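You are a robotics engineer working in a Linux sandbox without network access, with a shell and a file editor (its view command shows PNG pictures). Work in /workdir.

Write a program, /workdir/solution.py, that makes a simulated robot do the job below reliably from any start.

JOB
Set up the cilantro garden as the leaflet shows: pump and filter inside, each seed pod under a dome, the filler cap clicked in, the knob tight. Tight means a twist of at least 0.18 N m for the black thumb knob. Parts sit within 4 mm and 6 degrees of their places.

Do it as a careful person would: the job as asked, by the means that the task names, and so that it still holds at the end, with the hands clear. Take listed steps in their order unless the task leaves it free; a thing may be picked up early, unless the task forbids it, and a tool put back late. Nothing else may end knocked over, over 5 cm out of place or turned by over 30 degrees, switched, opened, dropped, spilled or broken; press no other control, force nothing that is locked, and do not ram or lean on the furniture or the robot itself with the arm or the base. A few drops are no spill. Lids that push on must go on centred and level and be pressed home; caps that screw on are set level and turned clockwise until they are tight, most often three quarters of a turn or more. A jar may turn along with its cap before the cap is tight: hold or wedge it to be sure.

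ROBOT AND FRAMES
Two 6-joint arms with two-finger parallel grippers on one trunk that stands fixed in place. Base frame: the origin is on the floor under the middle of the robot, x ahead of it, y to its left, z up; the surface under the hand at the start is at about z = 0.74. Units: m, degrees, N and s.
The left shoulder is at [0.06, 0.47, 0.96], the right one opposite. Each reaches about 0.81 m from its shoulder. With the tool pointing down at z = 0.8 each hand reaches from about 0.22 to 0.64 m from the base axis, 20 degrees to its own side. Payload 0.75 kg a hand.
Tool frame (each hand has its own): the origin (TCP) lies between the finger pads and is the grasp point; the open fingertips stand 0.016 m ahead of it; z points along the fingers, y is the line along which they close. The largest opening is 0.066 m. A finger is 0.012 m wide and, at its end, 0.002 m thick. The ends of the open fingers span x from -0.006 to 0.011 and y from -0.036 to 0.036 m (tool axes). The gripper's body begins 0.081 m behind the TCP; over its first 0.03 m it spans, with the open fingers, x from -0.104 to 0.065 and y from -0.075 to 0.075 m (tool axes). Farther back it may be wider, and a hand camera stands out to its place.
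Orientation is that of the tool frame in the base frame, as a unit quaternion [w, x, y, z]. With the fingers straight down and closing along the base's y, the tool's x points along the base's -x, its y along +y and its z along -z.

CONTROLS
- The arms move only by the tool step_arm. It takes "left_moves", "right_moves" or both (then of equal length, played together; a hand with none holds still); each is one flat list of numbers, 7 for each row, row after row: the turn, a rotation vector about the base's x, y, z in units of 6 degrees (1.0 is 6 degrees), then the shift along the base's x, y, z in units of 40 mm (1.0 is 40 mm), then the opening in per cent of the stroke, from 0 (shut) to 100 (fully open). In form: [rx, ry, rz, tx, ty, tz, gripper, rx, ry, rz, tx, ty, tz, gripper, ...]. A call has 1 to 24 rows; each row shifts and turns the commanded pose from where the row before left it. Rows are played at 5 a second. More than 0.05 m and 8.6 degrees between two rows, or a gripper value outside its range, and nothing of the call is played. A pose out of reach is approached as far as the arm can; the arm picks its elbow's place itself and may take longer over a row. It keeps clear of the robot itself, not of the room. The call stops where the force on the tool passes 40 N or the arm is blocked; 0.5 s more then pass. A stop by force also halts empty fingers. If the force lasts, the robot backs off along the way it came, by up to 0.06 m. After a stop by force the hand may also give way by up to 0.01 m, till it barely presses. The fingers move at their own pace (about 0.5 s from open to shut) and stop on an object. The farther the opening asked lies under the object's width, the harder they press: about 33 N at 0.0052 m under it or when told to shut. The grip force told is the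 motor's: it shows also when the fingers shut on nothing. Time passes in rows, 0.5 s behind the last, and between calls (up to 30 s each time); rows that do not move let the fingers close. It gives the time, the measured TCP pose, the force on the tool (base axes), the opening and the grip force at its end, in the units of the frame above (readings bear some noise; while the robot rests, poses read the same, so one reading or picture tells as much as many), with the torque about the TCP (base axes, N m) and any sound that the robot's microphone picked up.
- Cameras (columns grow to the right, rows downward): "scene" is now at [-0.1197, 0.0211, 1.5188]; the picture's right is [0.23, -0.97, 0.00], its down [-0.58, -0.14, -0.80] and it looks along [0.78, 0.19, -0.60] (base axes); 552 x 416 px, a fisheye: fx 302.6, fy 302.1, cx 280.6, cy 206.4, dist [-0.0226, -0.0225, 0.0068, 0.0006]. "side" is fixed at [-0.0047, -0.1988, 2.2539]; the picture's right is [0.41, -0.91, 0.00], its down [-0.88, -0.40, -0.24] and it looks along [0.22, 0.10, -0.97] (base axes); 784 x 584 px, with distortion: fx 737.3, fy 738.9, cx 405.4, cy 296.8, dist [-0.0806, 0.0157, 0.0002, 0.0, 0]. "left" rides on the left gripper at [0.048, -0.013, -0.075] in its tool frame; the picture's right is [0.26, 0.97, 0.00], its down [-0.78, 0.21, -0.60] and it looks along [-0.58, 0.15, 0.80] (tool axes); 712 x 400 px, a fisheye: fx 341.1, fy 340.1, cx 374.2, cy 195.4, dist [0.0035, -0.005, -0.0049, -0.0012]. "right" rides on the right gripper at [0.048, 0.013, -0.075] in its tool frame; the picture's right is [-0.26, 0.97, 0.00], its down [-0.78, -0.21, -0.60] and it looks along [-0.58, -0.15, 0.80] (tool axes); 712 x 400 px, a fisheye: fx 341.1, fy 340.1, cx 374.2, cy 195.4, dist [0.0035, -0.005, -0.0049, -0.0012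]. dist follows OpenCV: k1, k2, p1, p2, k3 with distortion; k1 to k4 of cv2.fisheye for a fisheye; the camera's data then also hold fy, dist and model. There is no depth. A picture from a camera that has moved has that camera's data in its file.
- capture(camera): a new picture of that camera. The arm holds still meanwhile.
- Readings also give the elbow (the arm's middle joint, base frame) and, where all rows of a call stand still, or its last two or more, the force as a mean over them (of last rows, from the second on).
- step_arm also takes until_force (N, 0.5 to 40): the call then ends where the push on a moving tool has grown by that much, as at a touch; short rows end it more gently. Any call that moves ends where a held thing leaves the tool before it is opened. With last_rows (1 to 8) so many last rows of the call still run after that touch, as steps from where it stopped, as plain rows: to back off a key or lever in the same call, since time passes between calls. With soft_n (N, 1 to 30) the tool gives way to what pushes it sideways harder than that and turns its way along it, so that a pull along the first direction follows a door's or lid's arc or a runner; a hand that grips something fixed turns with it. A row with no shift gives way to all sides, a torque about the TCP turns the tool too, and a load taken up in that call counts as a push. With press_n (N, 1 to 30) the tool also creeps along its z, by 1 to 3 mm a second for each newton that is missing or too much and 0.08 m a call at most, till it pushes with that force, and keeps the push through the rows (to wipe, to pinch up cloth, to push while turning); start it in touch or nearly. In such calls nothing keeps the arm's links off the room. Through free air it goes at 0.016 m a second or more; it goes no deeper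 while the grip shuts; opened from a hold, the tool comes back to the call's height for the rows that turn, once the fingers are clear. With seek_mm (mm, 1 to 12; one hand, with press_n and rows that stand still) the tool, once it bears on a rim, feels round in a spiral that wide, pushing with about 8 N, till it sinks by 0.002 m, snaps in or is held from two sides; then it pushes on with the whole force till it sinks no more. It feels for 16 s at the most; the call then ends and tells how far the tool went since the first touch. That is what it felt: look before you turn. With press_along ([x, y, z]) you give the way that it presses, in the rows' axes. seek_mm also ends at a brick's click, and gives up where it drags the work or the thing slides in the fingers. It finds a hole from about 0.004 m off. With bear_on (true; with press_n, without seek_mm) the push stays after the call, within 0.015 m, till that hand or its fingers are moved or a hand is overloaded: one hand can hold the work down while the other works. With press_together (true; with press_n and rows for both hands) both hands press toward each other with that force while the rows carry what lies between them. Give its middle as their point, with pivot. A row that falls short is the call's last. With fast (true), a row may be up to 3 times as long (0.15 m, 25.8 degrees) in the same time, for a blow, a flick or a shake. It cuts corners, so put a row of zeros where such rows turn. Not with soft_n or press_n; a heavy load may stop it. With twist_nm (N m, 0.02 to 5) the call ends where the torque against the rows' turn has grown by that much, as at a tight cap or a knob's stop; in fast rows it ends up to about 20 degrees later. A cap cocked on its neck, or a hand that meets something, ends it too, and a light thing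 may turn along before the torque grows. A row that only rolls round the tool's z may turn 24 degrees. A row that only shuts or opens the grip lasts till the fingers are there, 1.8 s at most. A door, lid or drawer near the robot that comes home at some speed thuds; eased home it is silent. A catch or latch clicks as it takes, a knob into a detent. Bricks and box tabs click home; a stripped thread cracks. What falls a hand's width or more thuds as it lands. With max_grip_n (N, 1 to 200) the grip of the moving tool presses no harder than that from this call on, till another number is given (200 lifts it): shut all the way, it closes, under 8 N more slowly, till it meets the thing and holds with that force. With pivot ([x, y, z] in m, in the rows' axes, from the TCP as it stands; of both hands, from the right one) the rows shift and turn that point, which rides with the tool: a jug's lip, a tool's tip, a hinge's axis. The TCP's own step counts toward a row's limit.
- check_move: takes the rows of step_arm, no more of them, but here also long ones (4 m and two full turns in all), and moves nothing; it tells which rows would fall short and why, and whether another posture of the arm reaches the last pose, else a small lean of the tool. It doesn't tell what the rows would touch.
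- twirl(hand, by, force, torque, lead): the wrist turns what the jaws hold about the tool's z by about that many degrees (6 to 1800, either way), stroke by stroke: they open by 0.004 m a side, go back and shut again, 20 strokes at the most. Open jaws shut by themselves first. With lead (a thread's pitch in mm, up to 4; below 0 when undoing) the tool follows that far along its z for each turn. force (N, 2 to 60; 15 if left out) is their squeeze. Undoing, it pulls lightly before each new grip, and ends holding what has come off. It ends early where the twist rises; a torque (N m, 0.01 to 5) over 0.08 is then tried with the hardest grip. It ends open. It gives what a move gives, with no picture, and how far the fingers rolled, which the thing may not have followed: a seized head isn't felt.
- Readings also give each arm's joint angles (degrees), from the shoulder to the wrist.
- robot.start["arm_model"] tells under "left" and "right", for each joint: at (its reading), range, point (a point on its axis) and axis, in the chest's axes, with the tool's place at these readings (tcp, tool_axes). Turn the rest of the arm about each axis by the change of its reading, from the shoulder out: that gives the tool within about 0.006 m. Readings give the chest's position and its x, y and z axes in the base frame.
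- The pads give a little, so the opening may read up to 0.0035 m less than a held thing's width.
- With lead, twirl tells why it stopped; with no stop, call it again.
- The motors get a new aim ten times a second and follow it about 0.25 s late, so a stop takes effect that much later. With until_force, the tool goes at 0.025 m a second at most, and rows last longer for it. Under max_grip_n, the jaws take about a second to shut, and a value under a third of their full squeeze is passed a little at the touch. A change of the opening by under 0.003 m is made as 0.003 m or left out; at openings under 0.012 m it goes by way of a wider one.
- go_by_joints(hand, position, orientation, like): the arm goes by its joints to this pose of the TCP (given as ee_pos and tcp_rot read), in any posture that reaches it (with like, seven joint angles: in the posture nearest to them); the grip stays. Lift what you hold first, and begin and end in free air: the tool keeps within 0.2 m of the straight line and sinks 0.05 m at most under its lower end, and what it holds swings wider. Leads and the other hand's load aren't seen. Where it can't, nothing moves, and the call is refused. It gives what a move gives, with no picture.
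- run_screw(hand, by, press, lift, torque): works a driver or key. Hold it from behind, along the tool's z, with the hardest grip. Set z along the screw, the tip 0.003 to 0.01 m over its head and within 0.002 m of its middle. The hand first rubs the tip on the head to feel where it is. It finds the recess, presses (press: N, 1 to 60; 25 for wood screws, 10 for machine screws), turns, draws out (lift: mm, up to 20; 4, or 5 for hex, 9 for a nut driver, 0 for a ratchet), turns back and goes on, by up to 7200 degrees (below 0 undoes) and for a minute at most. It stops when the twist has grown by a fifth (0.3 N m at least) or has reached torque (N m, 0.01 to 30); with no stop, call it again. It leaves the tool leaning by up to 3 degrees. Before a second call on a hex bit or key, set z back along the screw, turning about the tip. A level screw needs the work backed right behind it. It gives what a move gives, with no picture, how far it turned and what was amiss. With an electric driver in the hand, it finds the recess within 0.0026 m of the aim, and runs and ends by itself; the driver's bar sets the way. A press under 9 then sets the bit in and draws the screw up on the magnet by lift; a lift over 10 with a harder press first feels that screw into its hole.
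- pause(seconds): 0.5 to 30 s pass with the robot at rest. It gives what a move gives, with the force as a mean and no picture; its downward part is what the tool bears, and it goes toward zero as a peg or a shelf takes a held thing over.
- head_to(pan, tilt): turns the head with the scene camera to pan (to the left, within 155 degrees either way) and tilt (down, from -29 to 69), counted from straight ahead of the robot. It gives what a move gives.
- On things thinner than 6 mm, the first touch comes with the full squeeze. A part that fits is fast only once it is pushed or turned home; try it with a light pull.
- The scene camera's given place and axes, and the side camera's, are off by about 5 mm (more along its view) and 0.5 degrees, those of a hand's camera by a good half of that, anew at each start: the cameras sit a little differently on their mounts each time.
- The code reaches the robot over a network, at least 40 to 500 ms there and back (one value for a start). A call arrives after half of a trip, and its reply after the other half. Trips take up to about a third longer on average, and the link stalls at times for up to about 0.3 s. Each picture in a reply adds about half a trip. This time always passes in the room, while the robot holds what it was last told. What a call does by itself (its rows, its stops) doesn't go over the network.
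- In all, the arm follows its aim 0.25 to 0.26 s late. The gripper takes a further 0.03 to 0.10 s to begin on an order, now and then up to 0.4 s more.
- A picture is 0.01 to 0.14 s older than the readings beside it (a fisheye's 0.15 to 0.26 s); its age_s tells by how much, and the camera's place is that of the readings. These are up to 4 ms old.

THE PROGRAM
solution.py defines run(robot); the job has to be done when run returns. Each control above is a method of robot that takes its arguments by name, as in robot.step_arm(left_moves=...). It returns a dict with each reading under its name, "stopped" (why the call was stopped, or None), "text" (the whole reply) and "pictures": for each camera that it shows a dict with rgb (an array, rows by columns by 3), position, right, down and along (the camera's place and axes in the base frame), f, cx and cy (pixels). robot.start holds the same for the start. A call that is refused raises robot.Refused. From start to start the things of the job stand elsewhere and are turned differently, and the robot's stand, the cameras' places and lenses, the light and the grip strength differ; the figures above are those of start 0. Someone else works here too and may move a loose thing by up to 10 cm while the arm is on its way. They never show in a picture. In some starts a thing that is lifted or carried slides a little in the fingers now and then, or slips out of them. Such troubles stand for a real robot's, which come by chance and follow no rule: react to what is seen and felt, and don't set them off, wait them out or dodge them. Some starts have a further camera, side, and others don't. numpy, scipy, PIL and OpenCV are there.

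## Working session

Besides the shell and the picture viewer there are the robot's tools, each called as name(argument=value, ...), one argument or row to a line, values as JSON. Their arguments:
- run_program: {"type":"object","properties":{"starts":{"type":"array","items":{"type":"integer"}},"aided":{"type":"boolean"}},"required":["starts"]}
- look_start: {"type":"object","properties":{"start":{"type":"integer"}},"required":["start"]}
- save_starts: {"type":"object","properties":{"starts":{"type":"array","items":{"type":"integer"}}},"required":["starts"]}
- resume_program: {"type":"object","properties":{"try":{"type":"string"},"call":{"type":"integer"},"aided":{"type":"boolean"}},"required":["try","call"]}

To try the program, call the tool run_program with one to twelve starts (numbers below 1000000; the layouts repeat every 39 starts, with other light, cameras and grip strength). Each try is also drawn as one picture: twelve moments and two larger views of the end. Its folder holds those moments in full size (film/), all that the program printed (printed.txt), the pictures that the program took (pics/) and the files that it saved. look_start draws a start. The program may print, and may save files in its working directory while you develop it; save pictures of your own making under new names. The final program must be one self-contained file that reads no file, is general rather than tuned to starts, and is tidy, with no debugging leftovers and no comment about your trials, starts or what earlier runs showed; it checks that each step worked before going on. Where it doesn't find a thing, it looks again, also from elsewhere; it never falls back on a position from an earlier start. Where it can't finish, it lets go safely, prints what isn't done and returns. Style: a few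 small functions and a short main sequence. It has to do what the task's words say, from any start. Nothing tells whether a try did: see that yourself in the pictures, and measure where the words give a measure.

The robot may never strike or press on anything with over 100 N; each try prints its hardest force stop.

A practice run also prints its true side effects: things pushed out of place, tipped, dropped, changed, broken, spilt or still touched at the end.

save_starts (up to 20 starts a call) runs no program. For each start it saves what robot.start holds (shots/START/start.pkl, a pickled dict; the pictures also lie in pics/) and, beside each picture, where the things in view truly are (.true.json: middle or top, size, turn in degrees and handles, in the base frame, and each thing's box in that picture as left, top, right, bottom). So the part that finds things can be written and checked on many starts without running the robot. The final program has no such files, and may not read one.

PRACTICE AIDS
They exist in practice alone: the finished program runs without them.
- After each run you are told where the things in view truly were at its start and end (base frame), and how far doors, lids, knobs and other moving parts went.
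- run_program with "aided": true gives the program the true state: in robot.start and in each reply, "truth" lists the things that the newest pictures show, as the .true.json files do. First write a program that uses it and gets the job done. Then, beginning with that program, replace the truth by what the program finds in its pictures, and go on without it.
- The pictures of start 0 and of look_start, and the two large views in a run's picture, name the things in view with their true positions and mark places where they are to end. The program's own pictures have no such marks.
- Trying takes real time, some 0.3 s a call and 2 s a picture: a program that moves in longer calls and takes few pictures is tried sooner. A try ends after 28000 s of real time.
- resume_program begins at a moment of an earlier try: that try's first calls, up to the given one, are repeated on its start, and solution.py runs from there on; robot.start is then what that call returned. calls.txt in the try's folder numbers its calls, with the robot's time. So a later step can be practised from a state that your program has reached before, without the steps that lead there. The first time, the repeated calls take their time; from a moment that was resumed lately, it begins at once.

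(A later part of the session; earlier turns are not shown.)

```bash
cd /workdir/dev; cat src/1* src/2*
```

```text
"""Sets up the cilantro garden. Lengths are in m (shapes in mm), angles in degrees, poses are 4 x 4."""
import itertools

import cv2
import numpy as np
from numpy.linalg import inv, norm

TABLE = 0.74


# ---------------------------------------------------------------- geometry

def pose(at=(0, 0, 0), turn=(0, 0, 0)):
    T = np.eye(4)
    T[:3, :3], T[:3, 3] = cv2.Rodrigues(np.radians(np.array(turn, float)))[0], at
    return T


def spin(axis, angles):
    """Turns about one axis, for one angle or an array of them."""
    a, (i, j) = np.radians(angles), ((1, 2), (2, 0), (0, 1))[axis]
    T = np.tile(np.eye(4), np.shape(a) + (1, 1))
    T[..., i, i] = T[..., j, j] = np.cos(a)
    T[..., j, i], T[..., i, j] = np.sin(a), -np.sin(a)
    return T


def twist(x):
    return pose(x[:3], x[3:])


def untwist(T):
    axis = np.array([T[2, 1] - T[1, 2], T[0, 2] - T[2, 0], T[1, 0] - T[0, 1]])
    return np.r_[T[:3, 3], unit(axis) * np.degrees(np.arctan2(norm(axis), np.trace(T[:3, :3]) - 1))]


def apply(T, points):
    return np.asarray(points) @ T[:3, :3].T + T[:3, 3]


def unit(v):
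    return v / (norm(v, axis=-1, keepdims=True) + 1e-15)


def raised(T, height):
    return pose((0, 0, height)) @ T


def heading(T):
    return np.degrees(np.arctan2(T[..., 1, 0], T[..., 0, 0]))


def lean(T):
    return np.degrees(np.arccos(np.clip(T[..., 2, 2], -1, 1)))


def grid(*axes):
    return np.stack(np.meshgrid(*axes, indexing="ij"), -1).reshape(-1, len(axes))


def box(x, y, z0, z1, length, width, solid=True):
    return False, solid, x, y, z0, z1, length / 2, width / 2


def cone(x, y, z0, z1, bottom, top=None, solid=True):
    return True, solid, x, y, z0, z1, bottom / 2, (top or bottom) / 2


class Shape:
    """A solid made of boxes and cones that are added in turn, or cut away together with all above them."""

    def __init__(self, *pieces, step=2.0, smooth=False):
        self.pieces, self.step, self.smooth = pieces, step, smooth
        self.hulls = [self.creases(*piece)[0] / 1000 for piece in pieces if piece[1]]
        points, ways = np.hstack([self.creases(*piece) for piece in pieces])
        across = np.where(np.abs(ways[:, 2:]) > 0.5, [1.0, 0, 0], [0, 0, 1.0])[:, None]
        turns = (np.arange(8)[:, None] + 0.5) * np.pi / 4
        around = across * np.cos(turns) + np.cross(ways[:, None], across) * np.sin(turns)
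        inside = self.distance((points[:, None] + 0.3 * around) / 1000) < 0
        keep = (inside.sum(1) > 0) & (inside.sum(1) < (5 if smooth else 4))
        self.points, self.ways = points[keep] / 1000, ways[keep]
        self.outward = -unit((around * inside[..., None]).sum(1))[keep]
        self.low, self.high = self.points.min(0), self.points.max(0)
        cells = grid(*(np.linspace(a, b, int((b - a) / max(0.0018, step / 2500)) + 2) for a, b in zip(self.low, self.high)))
        self.skin = cells[np.abs(self.distance(cells) + 0.0006) < 0.0011]
        self.middle = self.skin.mean(0)
        self.radius = norm(self.points - self.middle, axis=1).max()

    def creases(self, is_round, _, x, y, z0, z1, a, b):
        """Points on the edges of one piece, and the ways those edges run."""
        edges = []
        for z, r in ((z0, a), (z1, b)) if is_round else ():
            t = np.linspace(0, 2 * np.pi, int(2 * np.pi * r / self.step) + 8, endpoint=False)
            edges.append([np.c_[x + r * np.cos(t), y + r * np.sin(t), z + 0 * t], np.c_[-np.sin(t), np.cos(t), 0 * t]])
        half = np.array([a, b, (z1 - z0) / 2])
        for axis in () if is_round else range(3):
            count = max(1, int(2 * half[axis] / self.step))
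            spots = np.roll(grid((2 * np.arange(count) + 1) / count - 1, (-1, 1), (-1, 1)), axis, 1)
            edges.append([[x, y, (z0 + z1) / 2] + half * spots, 0 * spots + np.eye(3)[axis]])
        return np.hstack(edges)

    def distance(self, points):
        X, Y, Z = np.moveaxis(np.asarray(points, np.float32) * 1000, -1, 0)
        out = np.full(X.shape, 1e4, np.float32)
        for is_round, solid, x, y, z0, z1, a, b in self.pieces:
            if is_round:
                d = np.sqrt((X - x) ** 2 + (Y - y) ** 2) - (a + (b - a) * np.clip((Z - z0) / (z1 - z0), 0, 1))
            else:
                d = np.maximum(np.abs(X - x) - a, np.abs(Y - y) - b)
            d = np.maximum(d, (np.maximum(z0 - Z, Z - z1) if solid else z0 - Z) - 0.001)
            out = np.minimum(out, d) if solid else np.maximum(out, -d)
        return out / 1000

    def blocks(self, points, ways):
        steps = np.geomspace(0.0008, min(0.16, 2 * self.radius), 56)[:, None]
        return (self.distance(points[:, None] + ways[:, None] * steps) < -1e-4).any(1)

    def outline(self, eye):
        """The edges and the cones' flanks that an eye sees: points, and the ways they run."""
        edges = [[self.points, self.ways, self.outward]]
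        for is_round, solid, x, y, z0, z1, a, b in self.pieces:
            e = eye * 1000 - [x, y, z0]
            cos = (a + (b - a) / (z1 - z0) * e[2]) / np.hypot(e[0], e[1])
            for sign in (-1, 1) if is_round and solid and abs(cos) < 1 else ():
                t = np.arctan2(e[1], e[0]) + sign * np.arccos(cos)
                out, count = np.array([np.cos(t), np.sin(t), 0]), max(1, int((z1 - z0) / self.step))
                flank = (b - a) * out + [0, 0, z1 - z0]
                spots = ([x, y, z0] + a * out + flank * (np.arange(count)[:, None] + 0.5) / count) / 1000
                edges.append([spots, 0 * spots + unit(flank), 0 * spots + out])
        points, ways, outward = np.hstack(edges)
        hidden = self.blocks(points + outward * 1e-4, unit(eye - points))
        if self.smooth:
            hidden |= self.blocks(points + outward * 1e-4, unit(points - eye))
        return points[~hidden], ways[~hidden]


# ---------------------------------------------------------------- the parts

class Kind:
    """A kind of part; all figures are in mm, in its own frame.

    It looks the same at folds turns about its z and lies on the table as rest. It belongs at homes on the
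    part of the kind on, sinks by depth into its seat and is either pushed home with push (N) or let go drop
    above it. A grip is a point, the heading of the fingers there (0: they close along y) and the width."""

    def __init__(self, name, colours, folds, shape, on=None, homes=((0, 0, 0),), grips=(), depth=0, push=0, drop=0,
                 entries=(), squeeze=200, rest=np.eye(4)):
        self.name, self.colours, self.shape, self.on, self.rest = name, colours.split(), shape, on, rest
        self.turns = spin(2, np.arange(folds) * 360 / folds)
        self.homes = [pose(np.array(home) / 1000) for home in homes]
        self.depth, self.drop, self.push, self.squeeze, self.entries = depth / 1000, drop / 1000, push, squeeze, entries
        self.grips = [(pose(np.array(at) / 1000, (0, 0, yaw + flip)), width / 1000)
                      for *at, yaw, width in grips for flip in (0, 180)[:1 + folds % 2]]


def entry(height, corner, tilts, aside=2.2):
    """The way into a close fit that begins at this height above home: poses, and the force at each.

    The part dips one corner in, clear of the walls by aside (below 0 for a hole that goes over a peg), slides
    that corner against the walls and comes upright along them."""
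    pivot, way = pose((*np.array(corner) / 1000, 0)), np.sign(corner) * np.sign(aside)
    turn = np.array([-tilts[1], tilts[0], 0])
    return [(pose((*(-way * abs(aside) * clear / 1000), (height - sunk) / 1000)) @ pivot @ pose(turn=turn * tilt) @ inv(pivot),
             np.r_[way * across, -downward])
            for sunk, clear, tilt, across, downward in ((-3, 1, 1, 0, 0), (3, 1, 1, 0, 0), (3.5, -0.3, 1, 1.2, 0.5),
                                                        (5, 0, 0, 0.8, 1.5), (6, 0, 0, 0, 2))]


ROUND = 24
HOLES = (116, -116, 60, -60)
TANK = Kind("tank", "white clear", 1, Shape(
    box(0, 0, 0, 68, 304, 119.6), box(0, 0, 62, 68, 293, 108.8, False), box(0, 0, 13, 62, 281, 108.8, False),
    box(0, 43, 13, 80, 38, 23), box(0, 44.1, 15, 80, 27, 14.7, False), box(0, -15, 13, 24, 76, 42),
    box(-12, -15, 13, 24, 45, 35, False), box(24, -15, 13, 24, 21, 35, False), step=4))
PUMP = Kind("pump", "dark", 2, Shape(box(0, 0, 0, 33, 44, 34), cone(0, 0, 33, 43.5, 9)),
            TANK, [(-12, -15, 13)], [(0, 0, 27, 0, 34), (0, 0, 25, 90, 44)], depth=11, push=6,
            entries=[entry(11, (22, 17), (5.5, 7))])
FILTER = Kind("filter", "blue", 2, Shape(box(0, 0, 0, 37.3, 20, 34)),
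              TANK, [(24, -15, 13)], [(0, 0, 31, 0, 34), (0, 0, 28, 90, 20)], depth=11, push=6,
              entries=[entry(11, (10, 17), (9, 6))], squeeze=15)
DECK = Kind("deck", "green", 1, Shape(
    box(0, 0, 0, 7.7, 291, 107), box(0, -7.5, 7.7, 29.3, 13, 48), box(0, 50, 0, 7.7, 40, 40, False),
    *(cone(x, 8, 0, 7.7, 34.6, solid=False) for x in HOLES),
    cone(-88, -35, 0, 7.7, 16.8, solid=False), cone(88, -35, 0, 7.7, 21.6, solid=False), step=3),
    TANK, [(0, 0, 62)], [(0, -1, 20, 90, 14)], depth=18, push=6,
    entries=[entry(18, (20, -1), (3.5, 0), -2), entry(6, (0, 53.5), (0, 2.5), 2.5)])
BASKET = Kind("basket", "dark", ROUND, Shape(
    cone(0, 0, 0, 35, 25, 33.4), cone(0, 0, 35, 43.8, 41), cone(0, 0, 4, 43.8, 20, 27.8, False)),
    DECK, [(x, 8, -27.3) for x in HOLES], [(0, 0, 39, 0, 41)], depth=35, drop=6, squeeze=20)
POD = Kind("pod", "brown", ROUND, Shape(cone(0, 0, 0, 46.5, 20.6, 26.5)),
           DECK, [(x, 8, -24) for x in HOLES], [(0, 0, 40, 0, 26)], depth=41, drop=9, squeeze=15)
DOME = Kind("dome", "clear", ROUND, Shape(
    cone(0, 0, 0, 27, 48.5), cone(0, 0, 27, 31, 48.5, 44), cone(0, 0, 31, 35, 44, 33), cone(0, 0, 35, 38, 33, 16),
    smooth=True), DECK, [(x, 8, 7.7) for x in HOLES], [(0, 0, 16, 0, 48.5)], depth=16, drop=2, squeeze=15)
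GAUGE = Kind("gauge", "red", ROUND, Shape(cone(0, 0, 0, 41, 16), cone(0, 0, 41, 55, 24)),
             DECK, [(-88, -35, -33.3)], [(0, 0, 49, 0, 24)], depth=41, drop=4, entries=[entry(41, (8, 0), (11, 0))])
CAP = Kind("cap", "blue", ROUND, Shape(cone(0, 0, 0, 7.5, 20), cone(0, 0, 7.5, 18.5, 28.2)),
           DECK, [(88, -35, 0.2)], [(0, 0, 16, 0, 28)], depth=7.5, push=22, entries=[entry(7.5, (10, 0), (6, 0), 1.5)])
POST = Kind("post", "white clear", 2, Shape(
    box(0, 0, 0, 150, 26.2, 14), box(0, 0, 150, 164.3, 18.2, 10), cone(0, 0, 164.3, 179, 5), step=3),
    TANK, [(0, 44.1, 15)], [(0, y, z, yaw, 26) for y in (-3, 3) for z in (95, 115) for yaw in (90,)], depth=65, push=6,
    entries=[entry(65, (13.1, 7), (7, 10))], rest=pose((0, 0, 0.007), (90, 0, 0)))
LAMP = Kind("lamp", "white", 1, Shape(
    box(0, -42.5, 0, 11.5, 251, 51), box(0, -1.3, 0, 13.8, 44.5, 31.4), box(0, 0, 0, 13.8, 19.2, 11, False), step=3),
    POST, [(0, 0, 150)], [(0, -5, 9.5, 90, 44.5), (-40, -42.5, 9, 0, 51), (40, -42.5, 9, 0, 51)], depth=29, push=6,
    entries=[entry(14.3, (9.6, 5.5), (7, 5), -1.5)])
KNOB = Kind("knob", "dark", ROUND, Shape(cone(0, 0, 0, 5, 21), cone(0, 0, 5, 15.5, 30)),
            LAMP, [(0, 0, 13.8)], [(-2.5, 0, 10, 0, 30)], depth=15, push=3)
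BLOCK = Kind("block", "tan", 4, Shape(box(0, 0, 0, 24, 44, 44), cone(0, 0, 3, 24, 18, solid=False)))
PLATE = Kind("plate", "", 1, Shape(box(0, 0, 0, 53, 360, 1200), step=50))
KINDS = [(DECK,), (TANK,), (LAMP,), (POST,), (GAUGE,), (FILTER, CAP), (PUMP, BASKET, KNOB), (POD,), (DOME,), (BLOCK,)]
STEPS = [PUMP, FILTER, DECK, BASKET, POD, DOME, GAUGE, CAP, POST, LAMP, KNOB]
```

```bash
cd /workdir/dev; cat src/3* src/4*
```

```text
# ---------------------------------------------------------------- pictures

# Colours against the table's wood, as logarithms of red / green, green / blue and green.
TONES = [("wood", 0, 0, 0), ("wood", 0.01, -0.02, -0.25), ("wood", 0, 0, 0.17), ("wood", -0.08, -0.08, 0.2),
         ("wood", 0.02, 0.02, -0.45), ("tan", -0.06, 0.01, 0.3), ("tan", -0.01, 0.11, -0.2),
         ("white", -0.26, -0.3, 0.65), ("white", -0.26, -0.32, 0.3), ("white", -0.28, -0.3, 1),
         ("clear", -0.21, -0.17, 0.25), ("dark", -0.2, -0.28, -0.55), ("dark", -0.16, -0.22, -1),
         ("dark", -0.19, -0.24, -0.2), ("brown", -0.05, -0.13, -0.45), ("brown", -0.05, -0.14, -0.1),
         ("red", 0.7, -0.25, -0.4),
         ("green", -0.65, 0.15, 0.38), ("green", -0.5, 0.12, 0),
         ("blue", -0.55, -0.75, 0), ("blue", -0.42, -0.55, -0.5), ("blue", -0.33, -0.47, 0.05)]


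class View:
    """One fisheye picture, the pose of its camera and the mask of what is not covered."""

    def __init__(self, picture):
        self.lens, self.rgb = picture, picture["rgb"]
        self.pose = np.eye(4)
        self.pose[:3] = np.c_[picture["right"], picture["down"], picture["along"], picture["position"]]
        self.pose = twist(untwist(self.pose))
        self.height, self.width = self.rgb.shape[:2]
        vivid = cv2.transform(self.soft(), np.eye(3) - 0.4 / 3)
        self.slopes = [np.int16(cv2.Sobel(vivid, cv2.CV_32F, *way, scale=16)) for way in ((1, 0), (0, 1))]
        self.grain = float(np.median(norm(self.slopes[0][::3, ::3], axis=2)))
        self.free = np.zeros((self.height, self.width), np.uint8)
        cv2.circle(self.free, (int(picture["cx"]), int(picture["cy"])), int(1.04 * picture["f"]), 1, -1)
        self.free[:3] = self.free[-3:] = self.free[:, :3] = self.free[:, -3:] = 0
        self.edge_maps = self.tones = None

    def soft(self):
        return cv2.GaussianBlur(self.rgb.astype(np.float32), (0, 0), 0.9)

    def warp(self, angle):
        return np.polyval([*self.lens["dist"][::-1], 1], np.minimum(angle ** 2, 1.7))

    def project(self, points):
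        x, y, z = np.moveaxis(apply(inv(self.pose), points), -1, 0)
        radius = np.hypot(x, y) + 1e-12
        angle = np.arctan2(radius, z)
        scale, lens = angle * self.warp(angle) / radius, self.lens
        return np.stack([lens["cx"] + lens["f"] * x * scale, lens["cy"] + lens["fy"] * y * scale], -1)

    def ground(self, pixels, z):
        """Where the rays of these pixels meet the height z."""
        flat = (np.asarray(pixels, float) - [self.lens["cx"], self.lens["cy"]]) / [self.lens["f"], self.lens["fy"]]
        angle = radius = norm(flat, axis=-1, keepdims=True)
        for _ in range(6):
            angle = radius / self.warp(angle)
        rays = np.concatenate([unit(flat) * np.sin(angle), np.cos(angle)], -1) @ self.pose[:3, :3].T
        return self.pose[:3, 3] + rays * (z - self.pose[2, 3]) / np.minimum(rays[..., 2:], -0.01)

    def sample(self, image, pixels):
        flat = np.asarray(pixels, np.float32).reshape(-1, 2)
        rows = np.resize(flat, (len(flat) // 512 + 1, 512, 2))
        values = cv2.remap(image, rows, None, cv2.INTER_LINEAR).reshape(-1, *image.shape[2:])
        return values[:len(flat)].reshape(np.shape(pixels)[:-1] + image.shape[2:])

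    def coloured(self, *names):
        """The mask of the pixels that have one of these colours."""
        if self.tones is None:
            logs = np.log(self.soft() + 8)
            warmth = logs[..., 0] - logs[..., 2]
            warm = (self.free > 0) & (warmth > 0.35) & (logs[..., 0] - logs[..., 1] < 0.5) & (logs[..., 1] > 4)
            usual = np.median(logs[warm], 0) if warm.sum() > 2000 else np.log(np.float32([128, 98, 72]))
            wood = np.float32((self.free > 0) & (np.abs(warmth - usual[0] + usual[2]) < 0.2) & (logs[..., 1] > usual[1] - 0.45))[..., None]
            near = cv2.blur(cv2.blur(np.dstack([logs * wood, wood]), (61, 61)), (61, 61))
            r, g, b = np.moveaxis(logs - (near[..., :3] + 0.002 * usual) / (near[..., 3:] + 0.002), -1, 0)
            self.tones, least = np.zeros_like(self.free), np.inf
            for k, (_, x, y, z) in enumerate(TONES):
                off = (r - g - x) ** 2 + (g - b - y) ** 2 + 0.16 * (g - z) ** 2
                self.tones[off < least], least = k, np.minimum(least, off)
        return np.uint8([tone[0] in names for tone in TONES])[self.tones]

    def silhouette(self, shape, T):
        mask, eye = np.zeros_like(self.free), self.pose[:3, 3]
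        for points in shape.hulls:
            rays = apply(T, points) - eye
            rays = unit(rays[cv2.convexHull(np.float32(rays[:, :2] / np.minimum(rays[:, 2:], -0.005)), returnPoints=False)])
            rim = rays + (np.roll(rays, -1, 0) - rays) * np.arange(8)[:, None] / 8
            cv2.fillPoly(mask, [np.int32(self.project(eye + rim.reshape(-1, 3)) * 4)], 1, shift=2)
        return mask

    def cover(self, corners):
        """Masks out the convex body with these corners."""
        share = np.linspace(0, 1, 7 if len(corners) < 20 else 1)[:, None, None, None]
        points = corners if len(share) == 1 else corners[:, None] * share + corners * (1 - share)
        hull = cv2.convexHull(np.clip(self.project(points.reshape(-1, 3)), -2000, 2000).astype(np.int32))
        cv2.fillConvexPoly(self.free, hull, 0)
        cv2.polylines(self.free, [hull], True, 0, 7)

    def contrast(self, gx, gy, a, b):
        """How plainly (0 to 1) an edge with the normal (a, b) shows in these slopes."""
        across, along = gx * a + gy * b, gy * a - gx * b
        g = np.sqrt(np.einsum("...i,...i", across, across)) - np.sqrt(np.einsum("...i,...i", along, along))
        return np.maximum(g, 0) / (np.abs(g) + 4 * self.grain)

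    def normals(self, points, ways):
        pixels = self.project(points)
        way = unit(self.project(points + ways * 1e-4) - pixels)
        return pixels, np.c_[-way[:, 1], way[:, 0]]

    def rates(self, points, frame):
        """The shift in pixels of the points for each unit of a twist in this frame."""
        axes = frame[:3, :3].T
        moves = np.concatenate([axes + 0 * points[:, None],
                                np.cross(np.radians(axes), (points - frame[:3, 3])[:, None]) * 1000], 1)
        shifts = self.project(points[:, None] + moves * 1e-5) - self.project(points)[:, None]
        return np.swapaxes(shifts, 1, 2) * ([1e5] * 3 + [1e2] * 3)

    def nearest_edges(self, pixels, normals, reach):
        """How far along each normal the picture has an edge, and how plain that is."""
        steps = np.arange(-reach - 0.5, reach + 0.6, 0.5)
        line = pixels[:, None] + normals[:, None] * steps[:, None]
        g = self.contrast(*(self.sample(s, line) for s in self.slopes), *normals.T[..., None, None])
        peaks = g[:, 1:-1] * (g[:, 1:-1] >= g[:, :-2]) * (g[:, 1:-1] > g[:, 2:])
        i, k = np.arange(len(g)), np.argmax(peaks * np.exp(-(steps[1:-1] / reach) ** 2), 1)
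        a, b, c = g[i, k], g[i, k + 1], g[i, k + 2]
        offsets = steps[k + 1] + 0.25 * np.clip((a - c) / (a - 2 * b + c - 1e-6), -1, 1)
        return offsets, np.clip(2 * peaks[i, k] - 0.4, 0, 1)

    def search(self, points, ways, frame, span, fine=2.0):
        """The twist within span that lays these edges best on the picture's."""
        if self.edge_maps is None:
            turns = np.arange(8, dtype=np.float32) * np.pi / 8
            self.edge_maps = np.array([np.uint8(255 * np.where(self.free, cv2.GaussianBlur(self.contrast(
                *self.slopes, np.cos(t), np.sin(t)), (0, 0), 0.8), 0.15)) for t in turns])
        some = np.linspace(0, len(points) - 1, min(200, len(points))).astype(int)
        (pixels, normals), rates = self.normals(points[some], ways[some]), self.rates(points[some], frame)
        counts = np.ceil(np.array(span) * np.sqrt((rates ** 2).sum(1).mean(0)) / fine).astype(int)
        twists = grid(*(np.linspace(-a, a, 2 * n + 1) for a, n in zip(span, counts)))
        kinds, scores = np.round(np.arctan2(normals[:, 1], normals[:, 0]) * 8 / np.pi).astype(int) % 8, []
        for batch in np.array_split(twists, len(twists) // 2000 + 1):
            u, v = (np.clip(batch @ rates[:, k].T + pixels[:, k] + 0.5, 0, size - 1).astype(int)
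                    for k, size in enumerate((self.width, self.height)))
            scores.append(self.edge_maps[kinds, v, u].mean(1))
        return twists[np.argmax(np.concatenate(scores))]

    def edges(self, shape, T, hidden=None):
        """The edges of a shape at T that should show, in the base frame."""
        points, ways = shape.outline(apply(inv(T), self.pose[:3, 3]))
        points, ways = apply(T, points), ways @ T[:3, :3].T
        shown = self.sample(self.free, self.project(points)) > 0
        if hidden:
            shown[shown] = ~hidden(points[shown], self.pose[:3, 3])
        return points[shown], ways[shown]

    def fit(self, shape, T, doubt, span=None, hidden=None, frame=None, reaches=(4, 3, 2, 2, 1.5)):
        """Moves a shape onto its edges in the picture, by a twist in frame that stays near doubt.

        Gives the pose, the share of its edges that were found and the information matrix."""
        frame = pose(T[:3, 3]) if frame is None else frame
        prior, x = (np.array(doubt) + 1e-7) ** -2, np.zeros(6)
        for k, reach in enumerate(((None,) if span else ()) + reaches):
            move = frame @ twist(x) @ inv(frame)
            if k in (0, 1 if span else 0, 3):
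                points, ways = self.edges(shape, move @ T, hidden)
                points, ways = apply(inv(move), points), ways @ move[:3, :3]
            if len(points) < 12:
                return T, 0.0, np.zeros((6, 6))
            if reach is None:
                x = self.search(points, ways, frame, span)
                continue
            pixels, normals = self.normals(apply(move, points), ways @ move[:3, :3].T)
            offsets, plain = self.nearest_edges(pixels, normals, reach)
            J, step = np.einsum("ni,nij->nj", normals, self.rates(apply(move, points), frame @ pose(x[:3]))), np.zeros(6)
            for _ in range(4):
                weighted = J.T * plain / (4 + ((offsets - J @ step) * 6 / reach) ** 2)
                step = np.linalg.solve(weighted @ J + np.diag(prior), weighted @ offsets - prior * x)
            x = x + step
        return frame @ twist(x) @ inv(frame) @ T, np.mean(plain * (np.abs(offsets - J @ step) < 1)), weighted @ J


FINGER_EDGE = np.array([[14.8, 17.8, -19], [8.4, 0.15, 16.5], [-1.7, -0.15, 15.5], [-16.3, 4.1, -25.1]]) / 1000
FINGER = np.array([[8.4, 0, 16.5], [-1.7, 0, 15.5], [8.4, 2, 16.5], [-1.7, 2, 15.5],
                   [20, 5, -38], [-25, 6.5, -50], [20, 33, -48], [-25, 30, -50]]) / 1000
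KNUCKLE = np.array([[x, y, z] for y in (6, 33) for x, z in (
    (19, -39), (27, -42), (31, -47), (30, -55), (20, -60), (24, -80), (-25, -80), (-25, -50))]) / 1000


def both_fingers(points, gap):
    return [(points + [0, gap / 2, 0]) * [1, sign, 1] for sign in (-1, 1)]


class FingerEdges:
    def __init__(self, gap):
        corners = np.array(both_fingers(FINGER_EDGE, gap))
        sides = np.diff(corners, axis=1)[:, :, None]
        self.points = (corners[:, :-1, None] + sides * np.linspace(0.1, 0.9, 16)[:, None]).reshape(-1, 3)
        self.ways = np.repeat(unit(sides), 16, 2).reshape(-1, 3)

    def outline(self, _):
        return self.points, self.ways


def nominal_mount(side):
    s = SIGN[side]
    return twist(untwist(np.array([[0.2563 * s, -0.7756, -0.5769, 0.0483], [0.9666, 0.2059 * s, 0.1526 * s, -0.0128 * s],
                                   [0, -0.5967, 0.8025, -0.0745], [0, 0, 0, 1]])))


def true_mount(picture, side, gap):
    """The hand camera's pose in the frame of the fingers, from where they show in its picture."""
    view = View(picture)
    view.pose = nominal_mount(side)
    fingers, _, _ = view.fit(FingerEdges(gap), np.eye(4), [0.004] * 3 + [0.3] * 3, [0.009] * 3 + [0] * 3,
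                             frame=pose(view.pose[:3, 3]), reaches=(3, 2, 2, 1.5))
    return inv(fingers) @ view.pose


# ---------------------------------------------------------------- arms

SIGN = {"left": 1, "right": -1}
UPPER_ARM, FOREARM, WRIST = np.array([0.0595, 0, 0.3]), 0.3, 0.2
LOWEST = np.array([-130, -95, 14, -110, 12, -168])
HIGHEST = np.array([130, 66, 165, 110, 120, 168])
FRICTION = np.array([0.22, 0.65, 0.3, 0.08, 0.08, 0.2])
STIFFNESS = np.array([80, 170, 225, 44, 87, 25])
DOUBT = np.array([0.8] * 3 + [2.0] * 3 + [0.001] * 3 + [0.3] * 3 + [0.002] * 3)
OPEN = 0.066
PAD = pose((0.003, 0, 0.011))
BODY = np.vstack([grid((-35, 0, 35), np.linspace(-75, 75, 7), (-81, -115)),
                  grid((-104, -80, -55), (-35, -12, 12, 35), (-81, -110, -140)),
                  grid((45, 65), (-30, 0, 30), (-65, -90, -115)),
                  grid((-40, 0, 40), (-40, 0, 40), (-150, -190, -230))]) / 1000


def shoulder(side):
    return np.array([0.06, 0.47 * SIGN[side], 0.96])


def forward(side, q):
    waist = spin(2, q[..., 0])
    forearm = waist @ spin(1, q[..., 1] + q[..., 2])
    T = forearm @ spin(2, q[..., 3]) @ spin(1, q[..., 4]) @ spin(2, q[..., 5])
    elbow = shoulder(side) + (waist @ spin(1, q[..., 1]))[..., :3, :3] @ UPPER_ARM
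    T[..., :3, 3] = elbow + forearm[..., :3, 2] * FOREARM + T[..., :3, 2] * WRIST
    return T


def backward(side, T):
    x, y, z = np.moveaxis(T[..., :3, 3] - T[..., :3, 2] * WRIST - shoulder(side), -1, 0)
    upper, offset = norm(UPPER_ARM), np.arctan2(UPPER_ARM[0], UPPER_ARM[2])
    bend = np.arccos(np.clip((x * x + y * y + z * z - upper ** 2 - FOREARM ** 2) / (2 * upper * FOREARM), -1, 1))
    slope = np.arctan2(np.hypot(x, y), z) - np.arctan2(FOREARM * np.sin(bend), upper + FOREARM * np.cos(bend))
    q = np.degrees([np.arctan2(y, x), slope - offset, bend + offset])
    W = spin(1, -q[1] - q[2]) @ spin(2, -q[0]) @ T
    wrist = np.degrees([np.arctan2(W[..., 1, 2], W[..., 0, 2]), np.radians(lean(W)),
                        np.arctan2(W[..., 2, 1], -W[..., 2, 0])])
    return np.moveaxis(np.concatenate([q, wrist]), 0, -1)


def give(side, q, force):
    """How far the joints' aims have to lead them for the tool to push with this force."""
    levers = (forward(side, q + 0.01 * np.eye(6)) - forward(side, q))[:, :3, 3] / np.radians(0.01)
    return np.degrees(levers @ force / STIFFNESS)


def down(at, yaw=0, pitch=0):
    """The tool pointing down at a place, its fingers swung out by pitch toward the direction yaw."""
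    return pose(at) @ spin(2, yaw) @ spin(1, 180 - np.asarray(pitch))


def hand_points(gap):
    """Points all over the gripper, in the tool's frame."""
    tip, base = (np.vstack([c, (c + c[[1, 3, 0, 2]]) / 2]) for c in (FINGER[:4], FINGER[4:]))
    finger = tip + (base - tip) * np.linspace(0, 1, 10)[:, None, None]
    return np.vstack(both_fingers(np.vstack([*finger, KNUCKLE]), gap) + [BODY])


def carried(T, points):
    """The points at each of many poses."""
    return points @ np.swapaxes(T[..., :3, :3], -1, -2) + T[..., None, :3, 3]


class Arm:
    """One arm, with the errors of its readings: six joint offsets, a tool offset and a base offset."""

    def __init__(self, robot, side):
        self.robot, self.side = robot, side
        self.errors, self.doubt, self.lead = np.zeros(15), DOUBT, np.zeros(6)
        self.opening, self.parked = 100.0, True
        self.meant = self.push = None
        self.load = self.held = self.width = None
        self.note(robot.start)
        self.mount = true_mount(robot.start["pictures"][side], side, self.gap)

    def note(self, reply):
        w, *axis = reply[self.side + "_tcp_rot"]
        turn = unit(np.array(axis)) * 2 * np.degrees(np.arctan2(norm(axis), w))
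        self.q = backward(self.side, pose(reply[self.side + "_ee_pos"], turn))
        self.gap, self.reply = reply[self.side + "_finger_gap"], reply
        if self.push is None or reply.get("stopped"):
            self.meant, self.push = self.q, None
        self.force = np.array(reply.get(self.side + "_mean force") or reply[self.side + "_force"])
        return reply

    def hand(self, q=None, errors=None):
        """Where the tool truly is at these joint readings."""
        q, e = self.q if q is None else q, self.errors if errors is None else errors
        return pose(e[12:]) @ forward(self.side, q + e[:6]) @ twist(e[6:12])

    def camera(self, q, errors=None):
        return self.hand(q, errors) @ self.mount

    def joints(self, T):
        e = self.errors
        return backward(self.side, pose(-e[12:]) @ T @ inv(twist(e[6:12]))) - e[:6]

    def play(self, path, pushes=None, **options):
        """Plays joint places as rows. A joint's aim leads it by its friction, so that it arrives.

        With pushes, the tool is in touch and pushes with these forces; its aim then does not follow the readings."""
        def aim(q, push):
            return forward(self.side, q + self.lead + (0 if push is None else give(self.side, q, push)))
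        last, rows = self.meant, []
        old = aim(last, self.push)
        for q, self.push in zip(path, pushes or [None] * len(path)):
            moved = np.abs(q - last) > np.where((q - last) * self.lead > 0, 0, 0.03 + FRICTION / 5)
            self.lead, last = np.where(moved, np.sign(q - last) * FRICTION, self.lead), np.where(moved, q, last)
            new = aim(last, self.push)
            rows.append([*untwist(new @ inv(old))[3:] / 6, *(new - old)[:3, 3] / 0.04, self.opening])
            old, self.meant = new, last
        return self.send(rows, **options)

    def send(self, rows, **options):
        for k in range(0, len(rows), 24):
            moves = {self.side + "_moves": [float(x) for x in np.ravel(rows[k:k + 24])]}
            if self.note(self.robot.step_arm(**moves, **options))["stopped"]:
                break
        return self.reply["stopped"]

    def rows(self, way, pace=0.04):
        """The joint places way(0) to way(1) in steps of at most pace, easing off at the end."""
        shares = np.linspace(0, 1, 25)
        T = forward(self.side, np.array([way(t) for t in shares]))
        steps = [max(norm((b - a)[:3, 3]) / pace, norm(untwist(inv(a) @ b)[3:]) / min(7, 1200 * pace))
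                 for a, b in zip(T, T[1:])]
        length = np.r_[0, np.cumsum(steps)]
        marks = np.linspace(0, length[-1], int(length[-1]) + 2)[1:]
        if length[-1] * pace > 0.02:
            marks = np.r_[marks[:-1], length[-1] - 0.2 * marks[0], length[-1]]
        return [way(t) for t in np.interp(marks, length, shares)]

    def straight(self, start, end, pace=0.025):
        x = untwist(inv(start) @ end)
        return self.rows(lambda t: self.joints(start @ twist(x * t)), pace)

    def curved(self, start, end):
        """The way by the joints between two poses, which does not sag between them."""
        first, last = self.joints(start), self.joints(end)

        def way(t):
            T = self.hand(first + (last - first) * t)
            return self.joints(raised(T, max(0, start[2, 3] + (end - start)[2, 3] * t - T[2, 3])))
        return self.rows(way)

    def line(self, *poses, pace=0.025, **options):
        starts = (self.hand(self.meant),) + poses
        return self.play(sum((self.straight(a, b, pace) for a, b in zip(starts, poses)), []), **options)

    def work(self, *steps, pace=0.003, **options):
        """Goes through poses in touch with something; each step is a pose and the force to push with there."""
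        path, pushes, start = [], [np.zeros(3) if self.push is None else self.push], self.hand(self.meant)
        for T, force in steps:
            rows = self.straight(start, T, pace)
            rows += rows[-1:] * int(norm(force - pushes[-1]) / 5 + 1)
            pushes += [*np.linspace(pushes[-1], force, len(rows))[1:], np.array(force, float)]
            path, start = path + rows, T
        return self.play(path, pushes[1:], **options)

    def settle(self, T, within=0.001, tries=3):
        for _ in range(tries):
            now = self.hand()
            if norm((T - now)[:3, 3] * [1, 1, 0.6]) < within and norm(untwist(inv(now) @ T)[3:]) < within * 800:
                break
            self.line(T)

    def shift(self, way, count=1, **options):
        """Moves the aim by this much, wherever the tool has got to."""
        return self.send([[0, 0, 0, *np.array(way) / count / 0.04, self.opening]] * count, **options)

    def spread(self, gap, **options):
        self.opening = float(np.clip(100 * gap / OPEN, 0, 100))
        return self.shift((0, 0, 0), **options)
```

```bash
cd /workdir/dev; cat src/5* src/8*
```

```text
# ---------------------------------------------------------------- what is where

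CELL = 0.004
FIELD = grid(0.12 + CELL * np.arange(190), CELL * np.arange(-180, 180), [0]).reshape(190, 360, 3)


def cells(points):
    return np.int32(np.clip(np.round((points - FIELD[0, 0])[..., :2] / CELL), 0, np.array(FIELD.shape[:2]) - 1))


class Thing:
    def __init__(self, kind, T):
        self.kind, self.shape, self.pose = kind, kind.shape, T
        self.home = self.seat = None
        self.sightings = []

    def middle(self):
        return apply(self.pose, self.shape.middle)

    def distance(self, points):
        return self.shape.distance(apply(inv(self.pose), points))


def hidden_by(things):
    def hidden(points, eye):
        out, ways = np.zeros(len(points), bool), unit(eye - points)
        for thing in things:
            low, high = thing.shape.low - 0.001, thing.shape.high + 0.001
            starts, rays = apply(inv(thing.pose), points), ways @ thing.pose[:3, :3] + 1e-9
            first, last = np.sort([(low - starts) / rays, (high - starts) / rays], 0)
            first, last = np.maximum(first.max(1), 0.002), np.minimum(last.min(1), norm(eye - points, axis=1))
            met = (first < last) & ~out
            if met.any():
                steps = np.linspace(first[met], last[met], 32)[..., None]
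                out[met] = (thing.shape.distance(starts[met] + rays[met] * steps) < 0.0005).any(0)
        return out
    return hidden


def flatten(U, T):
    """The pose U, kept at the height and tilt of T."""
    return pose([*U[:2, 3], T[2, 3]], (0, 0, heading(U @ inv(T)))) @ pose(-T[:3, 3]) @ T


def colour_map(views, colours, z):
    """The share of the views that show each cell of the field, at this height, in one of these colours."""
    field, shown, weight = FIELD + [0, 0, z], 0, 0.3
    for view in views:
        pixels, near = view.project(field), norm(field - view.pose[:3, 3], axis=2) ** -2
        shown = shown + near * view.sample(view.coloured(*colours) * view.unknown, pixels)
        weight = weight + near * view.sample(view.unknown, pixels)
    return np.float32((shown + 0.1) / weight)


def guesses(views, kind, rest, count, area):
    """Likely poses of a kind on the table: where the views show its colour on its footprint and not around it."""
    shape, upright = kind.shape, lean(rest) < 1
    heights = apply(rest, shape.hulls[-1 if kind is GAUGE else 0])[:, 2]
    shown = np.mean([colour_map(views, kind.colours, TABLE + heights.min() + share * np.ptp(heights))
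                     for share in (0.1, 0.5, 0.9)], 0) ** 2
    yaws = np.arange(0, 360 / (len(kind.turns) if upright else 1), 16 if len(kind.turns) == ROUND else 6)
    poses = spin(2, yaws) @ pose(-apply(rest, shape.middle) * [1, 1, 0]) @ rest
    scores, size = [], int(shape.radius / CELL) + 8
    for T in poses:
        foot = np.zeros((2 * size + 1,) * 2, np.uint8)
        for points in shape.hulls:
            cv2.fillConvexPoly(foot, cv2.convexHull(np.int32(8 * (apply(T, points)[:, 1::-1] / CELL + size))), 1, shift=3)
        halo = cv2.dilate(foot, np.ones((9, 9))) - cv2.dilate(foot, np.ones((3, 3)))
        scores.append(cv2.filter2D(shown, -1, foot / foot.sum() - halo / halo.sum()))
    best, turn, out = np.max(scores, 0) * area, np.argmax(scores, 0), []
    flips = [0] if len(yaws) == 1 else [0, 45, 90, 135] if upright and shape.radius < 0.05 else [0, 180]
    while len(out) < count and best.max() > 0.02:
        i, j = np.unravel_index(best.argmax(), best.shape)
        out.append([pose(FIELD[i, j] + [0, 0, TABLE], (0, 0, flip)) @ poses[turn[i, j]] for flip in flips])
        cv2.circle(best, (int(j), int(i)), int(min(shape.radius, 0.04) / CELL), 0, -1)
    return sum(out, [])


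def judge(views, kind, T, hidden):
    """Fits a guess in the views that show it best. Gives how well it agrees with them, and its pose."""
    shape, worth = kind.shape, []
    for view in views:
        points = apply(T, shape.skin[::len(shape.skin) // 40])
        worth.append((view.sample(view.unknown, view.project(points)) > 0).mean() ** 2
                     / norm(points.mean(0) - view.pose[:3, 3]))
    scores, weights = [0], [0.05]
    for rank, k in enumerate(np.argsort(worth)[::-1][:4]):
        if worth[k] > 0.1 and (rank < 2 or max(scores) > 0.1):
            view, reach = views[k], 0.008 + shape.radius / 20
            span = [reach, reach, 0, 0, 0, (0 if len(kind.turns) == ROUND and lean(T) < 1 else 0.7 / shape.radius)]
            U, share, _ = view.fit(shape, T, [0.004, 0.004, 0.002, 0.5, 0.5, 4], span if rank == 0 else None, hidden,
                                   pose(apply(T, shape.middle)))
            inside = view.silhouette(shape, U)
            around = (cv2.dilate(inside, np.ones((9, 9))) - cv2.dilate(inside, np.ones((3, 3)))) * view.unknown
            colour, inside = view.coloured(*kind.colours), inside * view.unknown
            match = (colour * inside).sum() / (inside.sum() + 1) - (colour * around).sum() / (around.sum() + 1)
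            scores.append(share * max(0, match))
            weights.append(worth[k])
            T = flatten(U, T) if rank == 0 else T
    return np.average(scores, weights=weights), T


class Head:
    """The scene camera, with the error of its given pose."""

    def __init__(self):
        self.errors, self.doubt = np.zeros(6), np.array([0.005] * 3 + [0.5] * 3)

    def camera(self, given, errors=None):
        return given @ twist(self.errors if errors is None else errors)


class Shot:
    """Where a camera was for one picture, and how that place changes with each error of its arm or head."""

    def __init__(self, rig, reading):
        self.rig, self.reading = rig, reading
        self.rates = np.transpose([untwist(rig.camera(reading, rig.errors + nudge) @ inv(self.camera())) / nudge.sum()
                                   for nudge in np.diag(rig.doubt) / 100])

    def camera(self):
        return self.rig.camera(self.reading)


class World:
    def __init__(self, robot):
        self.robot, self.head = robot, Head()
        self.arms = [Arm(robot, side) for side in SIGN]
        self.things, self.gone, self.bare = [], [], FIELD[..., 0] < 0
        self.plate = Thing(PLATE, pose((0, 0, 0.78)))
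        DBG("world", self)

    def of(self, kind):
        return [thing for thing in self.things if thing.kind is kind]

    def take(self, thing):
        self.things.remove(thing)
        self.forget(thing)
        thing.home = thing.seat = None
        return thing

    def forget(self, thing):
        """Parts a thing that moves from its sightings. They still tell about the arms."""
        self.gone.append(Thing(thing.kind, thing.pose))
        self.gone[-1].sightings, thing.sightings = thing.sightings, []

    def garden(self):
        return [thing for thing in self.things if thing.kind is TANK or thing.home is not None]

    def move_garden(self, move):
        for thing in self.garden():
            self.forget(thing)
            thing.pose = move @ thing.pose

    def hidden(self, *but):
        return hidden_by([thing for thing in self.things if thing not in but] + [self.plate])

    def picture(self, arm=None):
        """A view from the hand of an arm, or else from the head."""
        name = arm.side if arm else "scene"
        if arm:
            arm.note(self.robot.pause(seconds=0.5))
        view = View(self.robot.capture(camera=name)["pictures"][name])
        view.shot = Shot(arm, arm.q) if arm else Shot(self.head, view.pose)
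        if arm:
            view.pose = arm.mount
            for corners in both_fingers(FINGER, arm.gap) + both_fingers(KNUCKLE, arm.gap):
                view.cover(corners)
            if arm.load:
                view.bare = view.free
                view.free = view.free * (1 - cv2.dilate(view.silhouette(arm.load.shape, arm.held), np.ones((9, 9))))
        view.pose = view.shot.camera()
        DBG("view", view)
        return view

    def chart(self, views):
        """Maps the table: its outline, and the part of it that is not taken up by anything but known things."""
        self.mark_known(views, self.things)
        self.bare |= colour_map(views, ("wood", "tan"), TABLE) > 0.6
        wood = np.uint8(self.bare)
        for thing in self.things:
            cv2.fillConvexPoly(wood, cv2.convexHull(cells(apply(thing.pose, thing.shape.points))[:, ::-1].copy()), 1)
        wood = cv2.morphologyEx(cv2.morphologyEx(wood, cv2.MORPH_CLOSE, np.ones((5, 5))), cv2.MORPH_OPEN, np.ones((7, 7)))
        outline = max(cv2.findContours(wood, cv2.RETR_EXTERNAL, cv2.CHAIN_APPROX_SIMPLE)[0], key=cv2.contourArea)
        self.table = cv2.erode(cv2.fillConvexPoly(0 * wood, cv2.convexHull(outline), 1), np.ones((5, 5)))
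        self.wood = cv2.morphologyEx(cv2.fillPoly(0 * wood, [outline], 1), cv2.MORPH_CLOSE, np.ones((21, 21)),
                                     borderValue=0)
        wall = FIELD[..., 1] < FIELD[self.wood > 0, 1].min()
        leaflet = (self.wood == 0) & (FIELD[..., 0] > 0.58) & (FIELD[..., 1] < 0.3)
        self.room = CELL * (cv2.distanceTransform(np.uint8(~wall & ~leaflet), cv2.DIST_L2, 5) - 1)

    def clearance(self, points, *but):
        """How far each set of points stays from the table, the wall, the leaflet, the robot and the things."""
        i, j = np.moveaxis(cells(points), -1, 0)
        out = np.minimum(points[..., 2] - TABLE, self.room[i, j] - 0.005)
        for thing in self.things + [self.plate]:
            if thing not in but:
                near = norm(points - thing.middle(), axis=-1) < thing.shape.radius + 0.04
                out[near] = np.minimum(out[near], thing.distance(points[near]) - 0.008 * (thing is self.plate))
        return out.min(-1)

    def mark_known(self, views, things):
        for view in views:
            view.unknown = view.free * (1 - view.silhouette(PLATE.shape, self.plate.pose))
            for thing in things:
                own = cv2.dilate(view.coloured(*thing.kind.colours), np.ones((5, 5)))
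                view.unknown *= 1 - own * cv2.dilate(view.silhouette(thing.shape, thing.pose), np.ones((3, 3)))

    def align(self, view):
        """Turns a hand's view till all known things lie on their edges."""
        points, ways = np.hstack([view.edges(thing.shape, thing.pose, self.hidden(thing)) for thing in self.things])
        for span, fine in ((7, 3), (1.5, 1.5)) if len(points) > 60 else ():
            view.pose = view.pose @ inv(twist(view.search(points, ways, view.pose, [0] * 3 + [span] * 3, fine)))

    def survey(self, views):
        """Finds all things and the arms' errors from a view of the head and views of the hands."""
        self.find(views[:1])
        for view in views:
            if view is not views[0]:
                view.pose = view.shot.camera()
                self.align(view)
            self.sight(view, [0.008, 0.008, 0, 0, 0, 0])
            self.adjust()
        for _ in range(2):
            self.things, self.bare = [], FIELD[..., 0] < 0
            for view in views:
                view.pose = view.shot.camera()
            self.find(views)
            for view in views:
                self.sight(view)
            self.adjust()
        self.chart(views)

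    def find(self, views):
        """Looks for the things that are not known yet, in those parts of the views that known things leave free."""
        self.chart(views)
        for kinds in KINDS * 2:
            if all(len(self.of(kind)) == len(kind.homes) for kind in kinds):
                continue
            self.mark_known(views, self.things)
            found = []
            for kind in kinds:
                if len(self.of(kind)) < len(kind.homes):
                    found += [(*judge(views, kind, T, self.hidden()), kind)
                              for T in guesses(views, kind, kind.rest, 2 * sum(len(k.homes) for k in kinds) + 1, self.table)]
            for score, T, kind in sorted(found, key=lambda f: -f[0]):
                thing = Thing(kind, T)
                skin = apply(T, kind.shape.skin[::20])
                if score > 0.1 and all(other.distance(skin).min() > -0.002 and norm((
                        other.middle() - thing.middle())[:2]) > 0.02 for other in self.things):
                    if len(self.of(kind)) < len(kind.homes):
                        self.things.append(thing)
                        DBG('found', thing, score)

    def sight(self, view, span=None):
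        """Notes where this view shows the known things."""
        for thing in self.things:
            near = norm(thing.middle() - view.pose[:3, 3]) < 0.55 or view.shot.rig is self.head
            if near and (thing.home is None or thing.kind is DECK):
                U, share, H = view.fit(thing.shape, thing.pose, [0.006] * 3 + [1.5] * 2 + [3], span, self.hidden(thing))
                if share > 0.45:
                    spread = inv(H + np.diag([1e3] * 3 + [1e-3] * 3)) + np.diag([0.0007 ** 2] * 3 + [0.3 ** 2] * 3)
                    thing.sightings.append((view.shot, inv(view.pose) @ U, inv(spread)))

    def adjust(self):
        """Finds the errors of arms and cameras, and the places of the things, that best agree with all sightings."""
        rigs, marks = self.arms + [self.head], [thing for thing in self.things + self.gone if thing.sightings]
        first = dict(zip(rigs, np.cumsum([0] + [len(rig.errors) for rig in rigs])))
        prior = np.r_[(*(rig.doubt for rig in rigs), np.tile([0.05, 0.05, 10], len(marks)))] ** -2.0
        fixed = len(prior) - 3 * len(marks)
        for softness in (100, 20, 8):
            A, b = np.diag(prior), -prior * np.r_[(*(rig.errors for rig in rigs), np.zeros(3 * len(marks)))]
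            cameras = {shot: shot.camera() for shot in {s[0] for thing in marks for s in thing.sightings}}
            for k, thing in enumerate(marks):
                for shot, seen, W in thing.sightings:
                    U = cameras[shot] @ seen
                    miss = np.r_[(U - thing.pose)[:3, 3], untwist(U @ thing.pose.T * np.pad(np.ones((3, 3)), (0, 1)))[3:]]
                    J = np.c_[shot.rates, -np.eye(6)[:, [0, 1, 5]]]
                    J[:3, :-3] += np.cross(np.radians(shot.rates[3:].T), U[:3, 3]).T
                    columns = np.r_[first[shot.rig] + np.arange(len(shot.rig.errors)), fixed + 3 * k + np.arange(3)]
                    weighted = J.T @ W / (1 + miss @ W @ miss / softness)
                    A[np.ix_(columns, columns)] += weighted @ J
                    b[columns] -= weighted @ miss
            step = np.linalg.solve(A, b)
            for rig in rigs:
                rig.errors = rig.errors + step[first[rig]:][:len(rig.errors)]
            for thing, (x, y, yaw) in zip(marks, step[fixed:].reshape(-1, 3)):
                thing.pose = pose(thing.pose[:3, 3] + [x, y, 0], (0, 0, yaw)) @ pose(-thing.pose[:3, 3]) @ thing.pose
        for thing in self.things:
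            if thing.seat is not None and thing.kind is not DECK:
                thing.pose = self.of(thing.kind.on)[0].pose @ thing.seat


# ---------------------------------------------------------------- the job

OUTLOOKS = [(0.27, 0.38, 0.97, 0, -20), (0.42, 0.38, 0.97, 0, -5), (0.42, 0.2, 0.97, 0, 0), (0.27, 0.2, 0.97, 10, -20),
            (0.33, 0.05, 0.95, 55, 0), (0.4, 0.1, 0.93, -10, 25), (0.4, 0.1, 0.96, -55, 0)]


def survey(world):
    for arm in world.arms:
        arm.play(arm.curved(arm.hand(), down((0.25, 0.42 * SIGN[arm.side], 1.1))))
    world.robot.head_to(pan=0, tilt=55)
    views = [world.picture()]
    for arm in world.arms:
        sign = SIGN[arm.side]
        for x, y, z, yaw, pitch in OUTLOOKS:
            T = down((x, sign * y, z), sign * (np.degrees(np.arctan2(y - 0.47, x - 0.06)) + yaw), pitch)
            arm.play(arm.curved(arm.hand(), T))
            views.append(world.picture(arm))
        arm.play(arm.curved(arm.hand(), down((0.25, 0.42 * sign, 1.1))))
    world.survey(views)


def look_around(world, arm, place):
    """Views of the hand from above, around a place."""
    views, way = [], (place - shoulder(arm.side))[:2]
    yaw = np.degrees(np.arctan2(way[1], way[0]))
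    for turn, reach in ((0, 0.07), (-50, 0), (50, 0)):
        x, y = shoulder(arm.side)[:2] + unit(way) * np.clip(norm(way) + reach, 0.25, 0.52)
        T = down((x, y, 0.95), yaw + turn, np.clip(200 * (norm(way) + reach - 0.52), 0, 30))
        T = raised(T, 0.07 * (world.clearance(apply(T, hand_points(OPEN))) < 0.03))
        if strain(arm, T) < NO_WAY:
            arm.opening = 100
            travel(world, arm, T)
            views.append(world.picture(arm))
    return views


def recover(world, thing):
    """Frees the hands and maps anew what may have moved."""
    views = [track_garden(world)]
    for arm in world.arms:
        if arm.load:
            spots = [SHELF @ spin(2, yaw) for yaw in (90, -90)] if arm.load.kind is DECK else itertools.islice(
                free_spots(world, arm.load, arm.load.middle()), 300)
            for spot in spots:
                tools = raised(spot, 0.008) @ arm.load.kind.turns @ inv(arm.held)
                if effort(world, arm, tools, arm.width + RELEASE).min() < NO_WAY:
                    set_down(world, arm, spot)
                    break
            else:
                raise Trouble(f"there is no place to put the {arm.load.kind.name} down")
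    if thing and thing not in world.garden():
        if thing in world.things:
            world.take(thing)
        arm = min(world.arms, key=lambda a: norm(thing.middle() - shoulder(a.side)))
        views += look_around(world, arm, thing.middle())
    world.find(views)
    for view in views:
        world.sight(view)
    world.adjust()
    DBG("map", world)


def attempt(world, step, *arguments):
    trouble = None
    for _ in range(4):
        try:
            if trouble:
                recover(world, trouble.thing)
            return step(world, *arguments)
        except Trouble as newest:
            trouble = newest
            print("Trouble:", trouble)
    recover(world, trouble.thing)
    DBG("gave up", step.__name__)


def finish(world):
    for kind in STEPS:
        for home in kind.homes:
            if not any(thing.home is home for thing in world.things):
                DBG("step", world, kind.name)
                attempt(world, put_in, kind, home)
    for arm in world.arms:
        park(world, arm)


def put_in(world, kind, home):
    if world.of(DECK) and world.of(DECK)[0].home is None:
        bring_tank(world)
    install(world, kind, home)


def main(robot):
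    world = World(robot)
    survey(world)
    DBG("step", world, "surveyed")
    finish(world)
```

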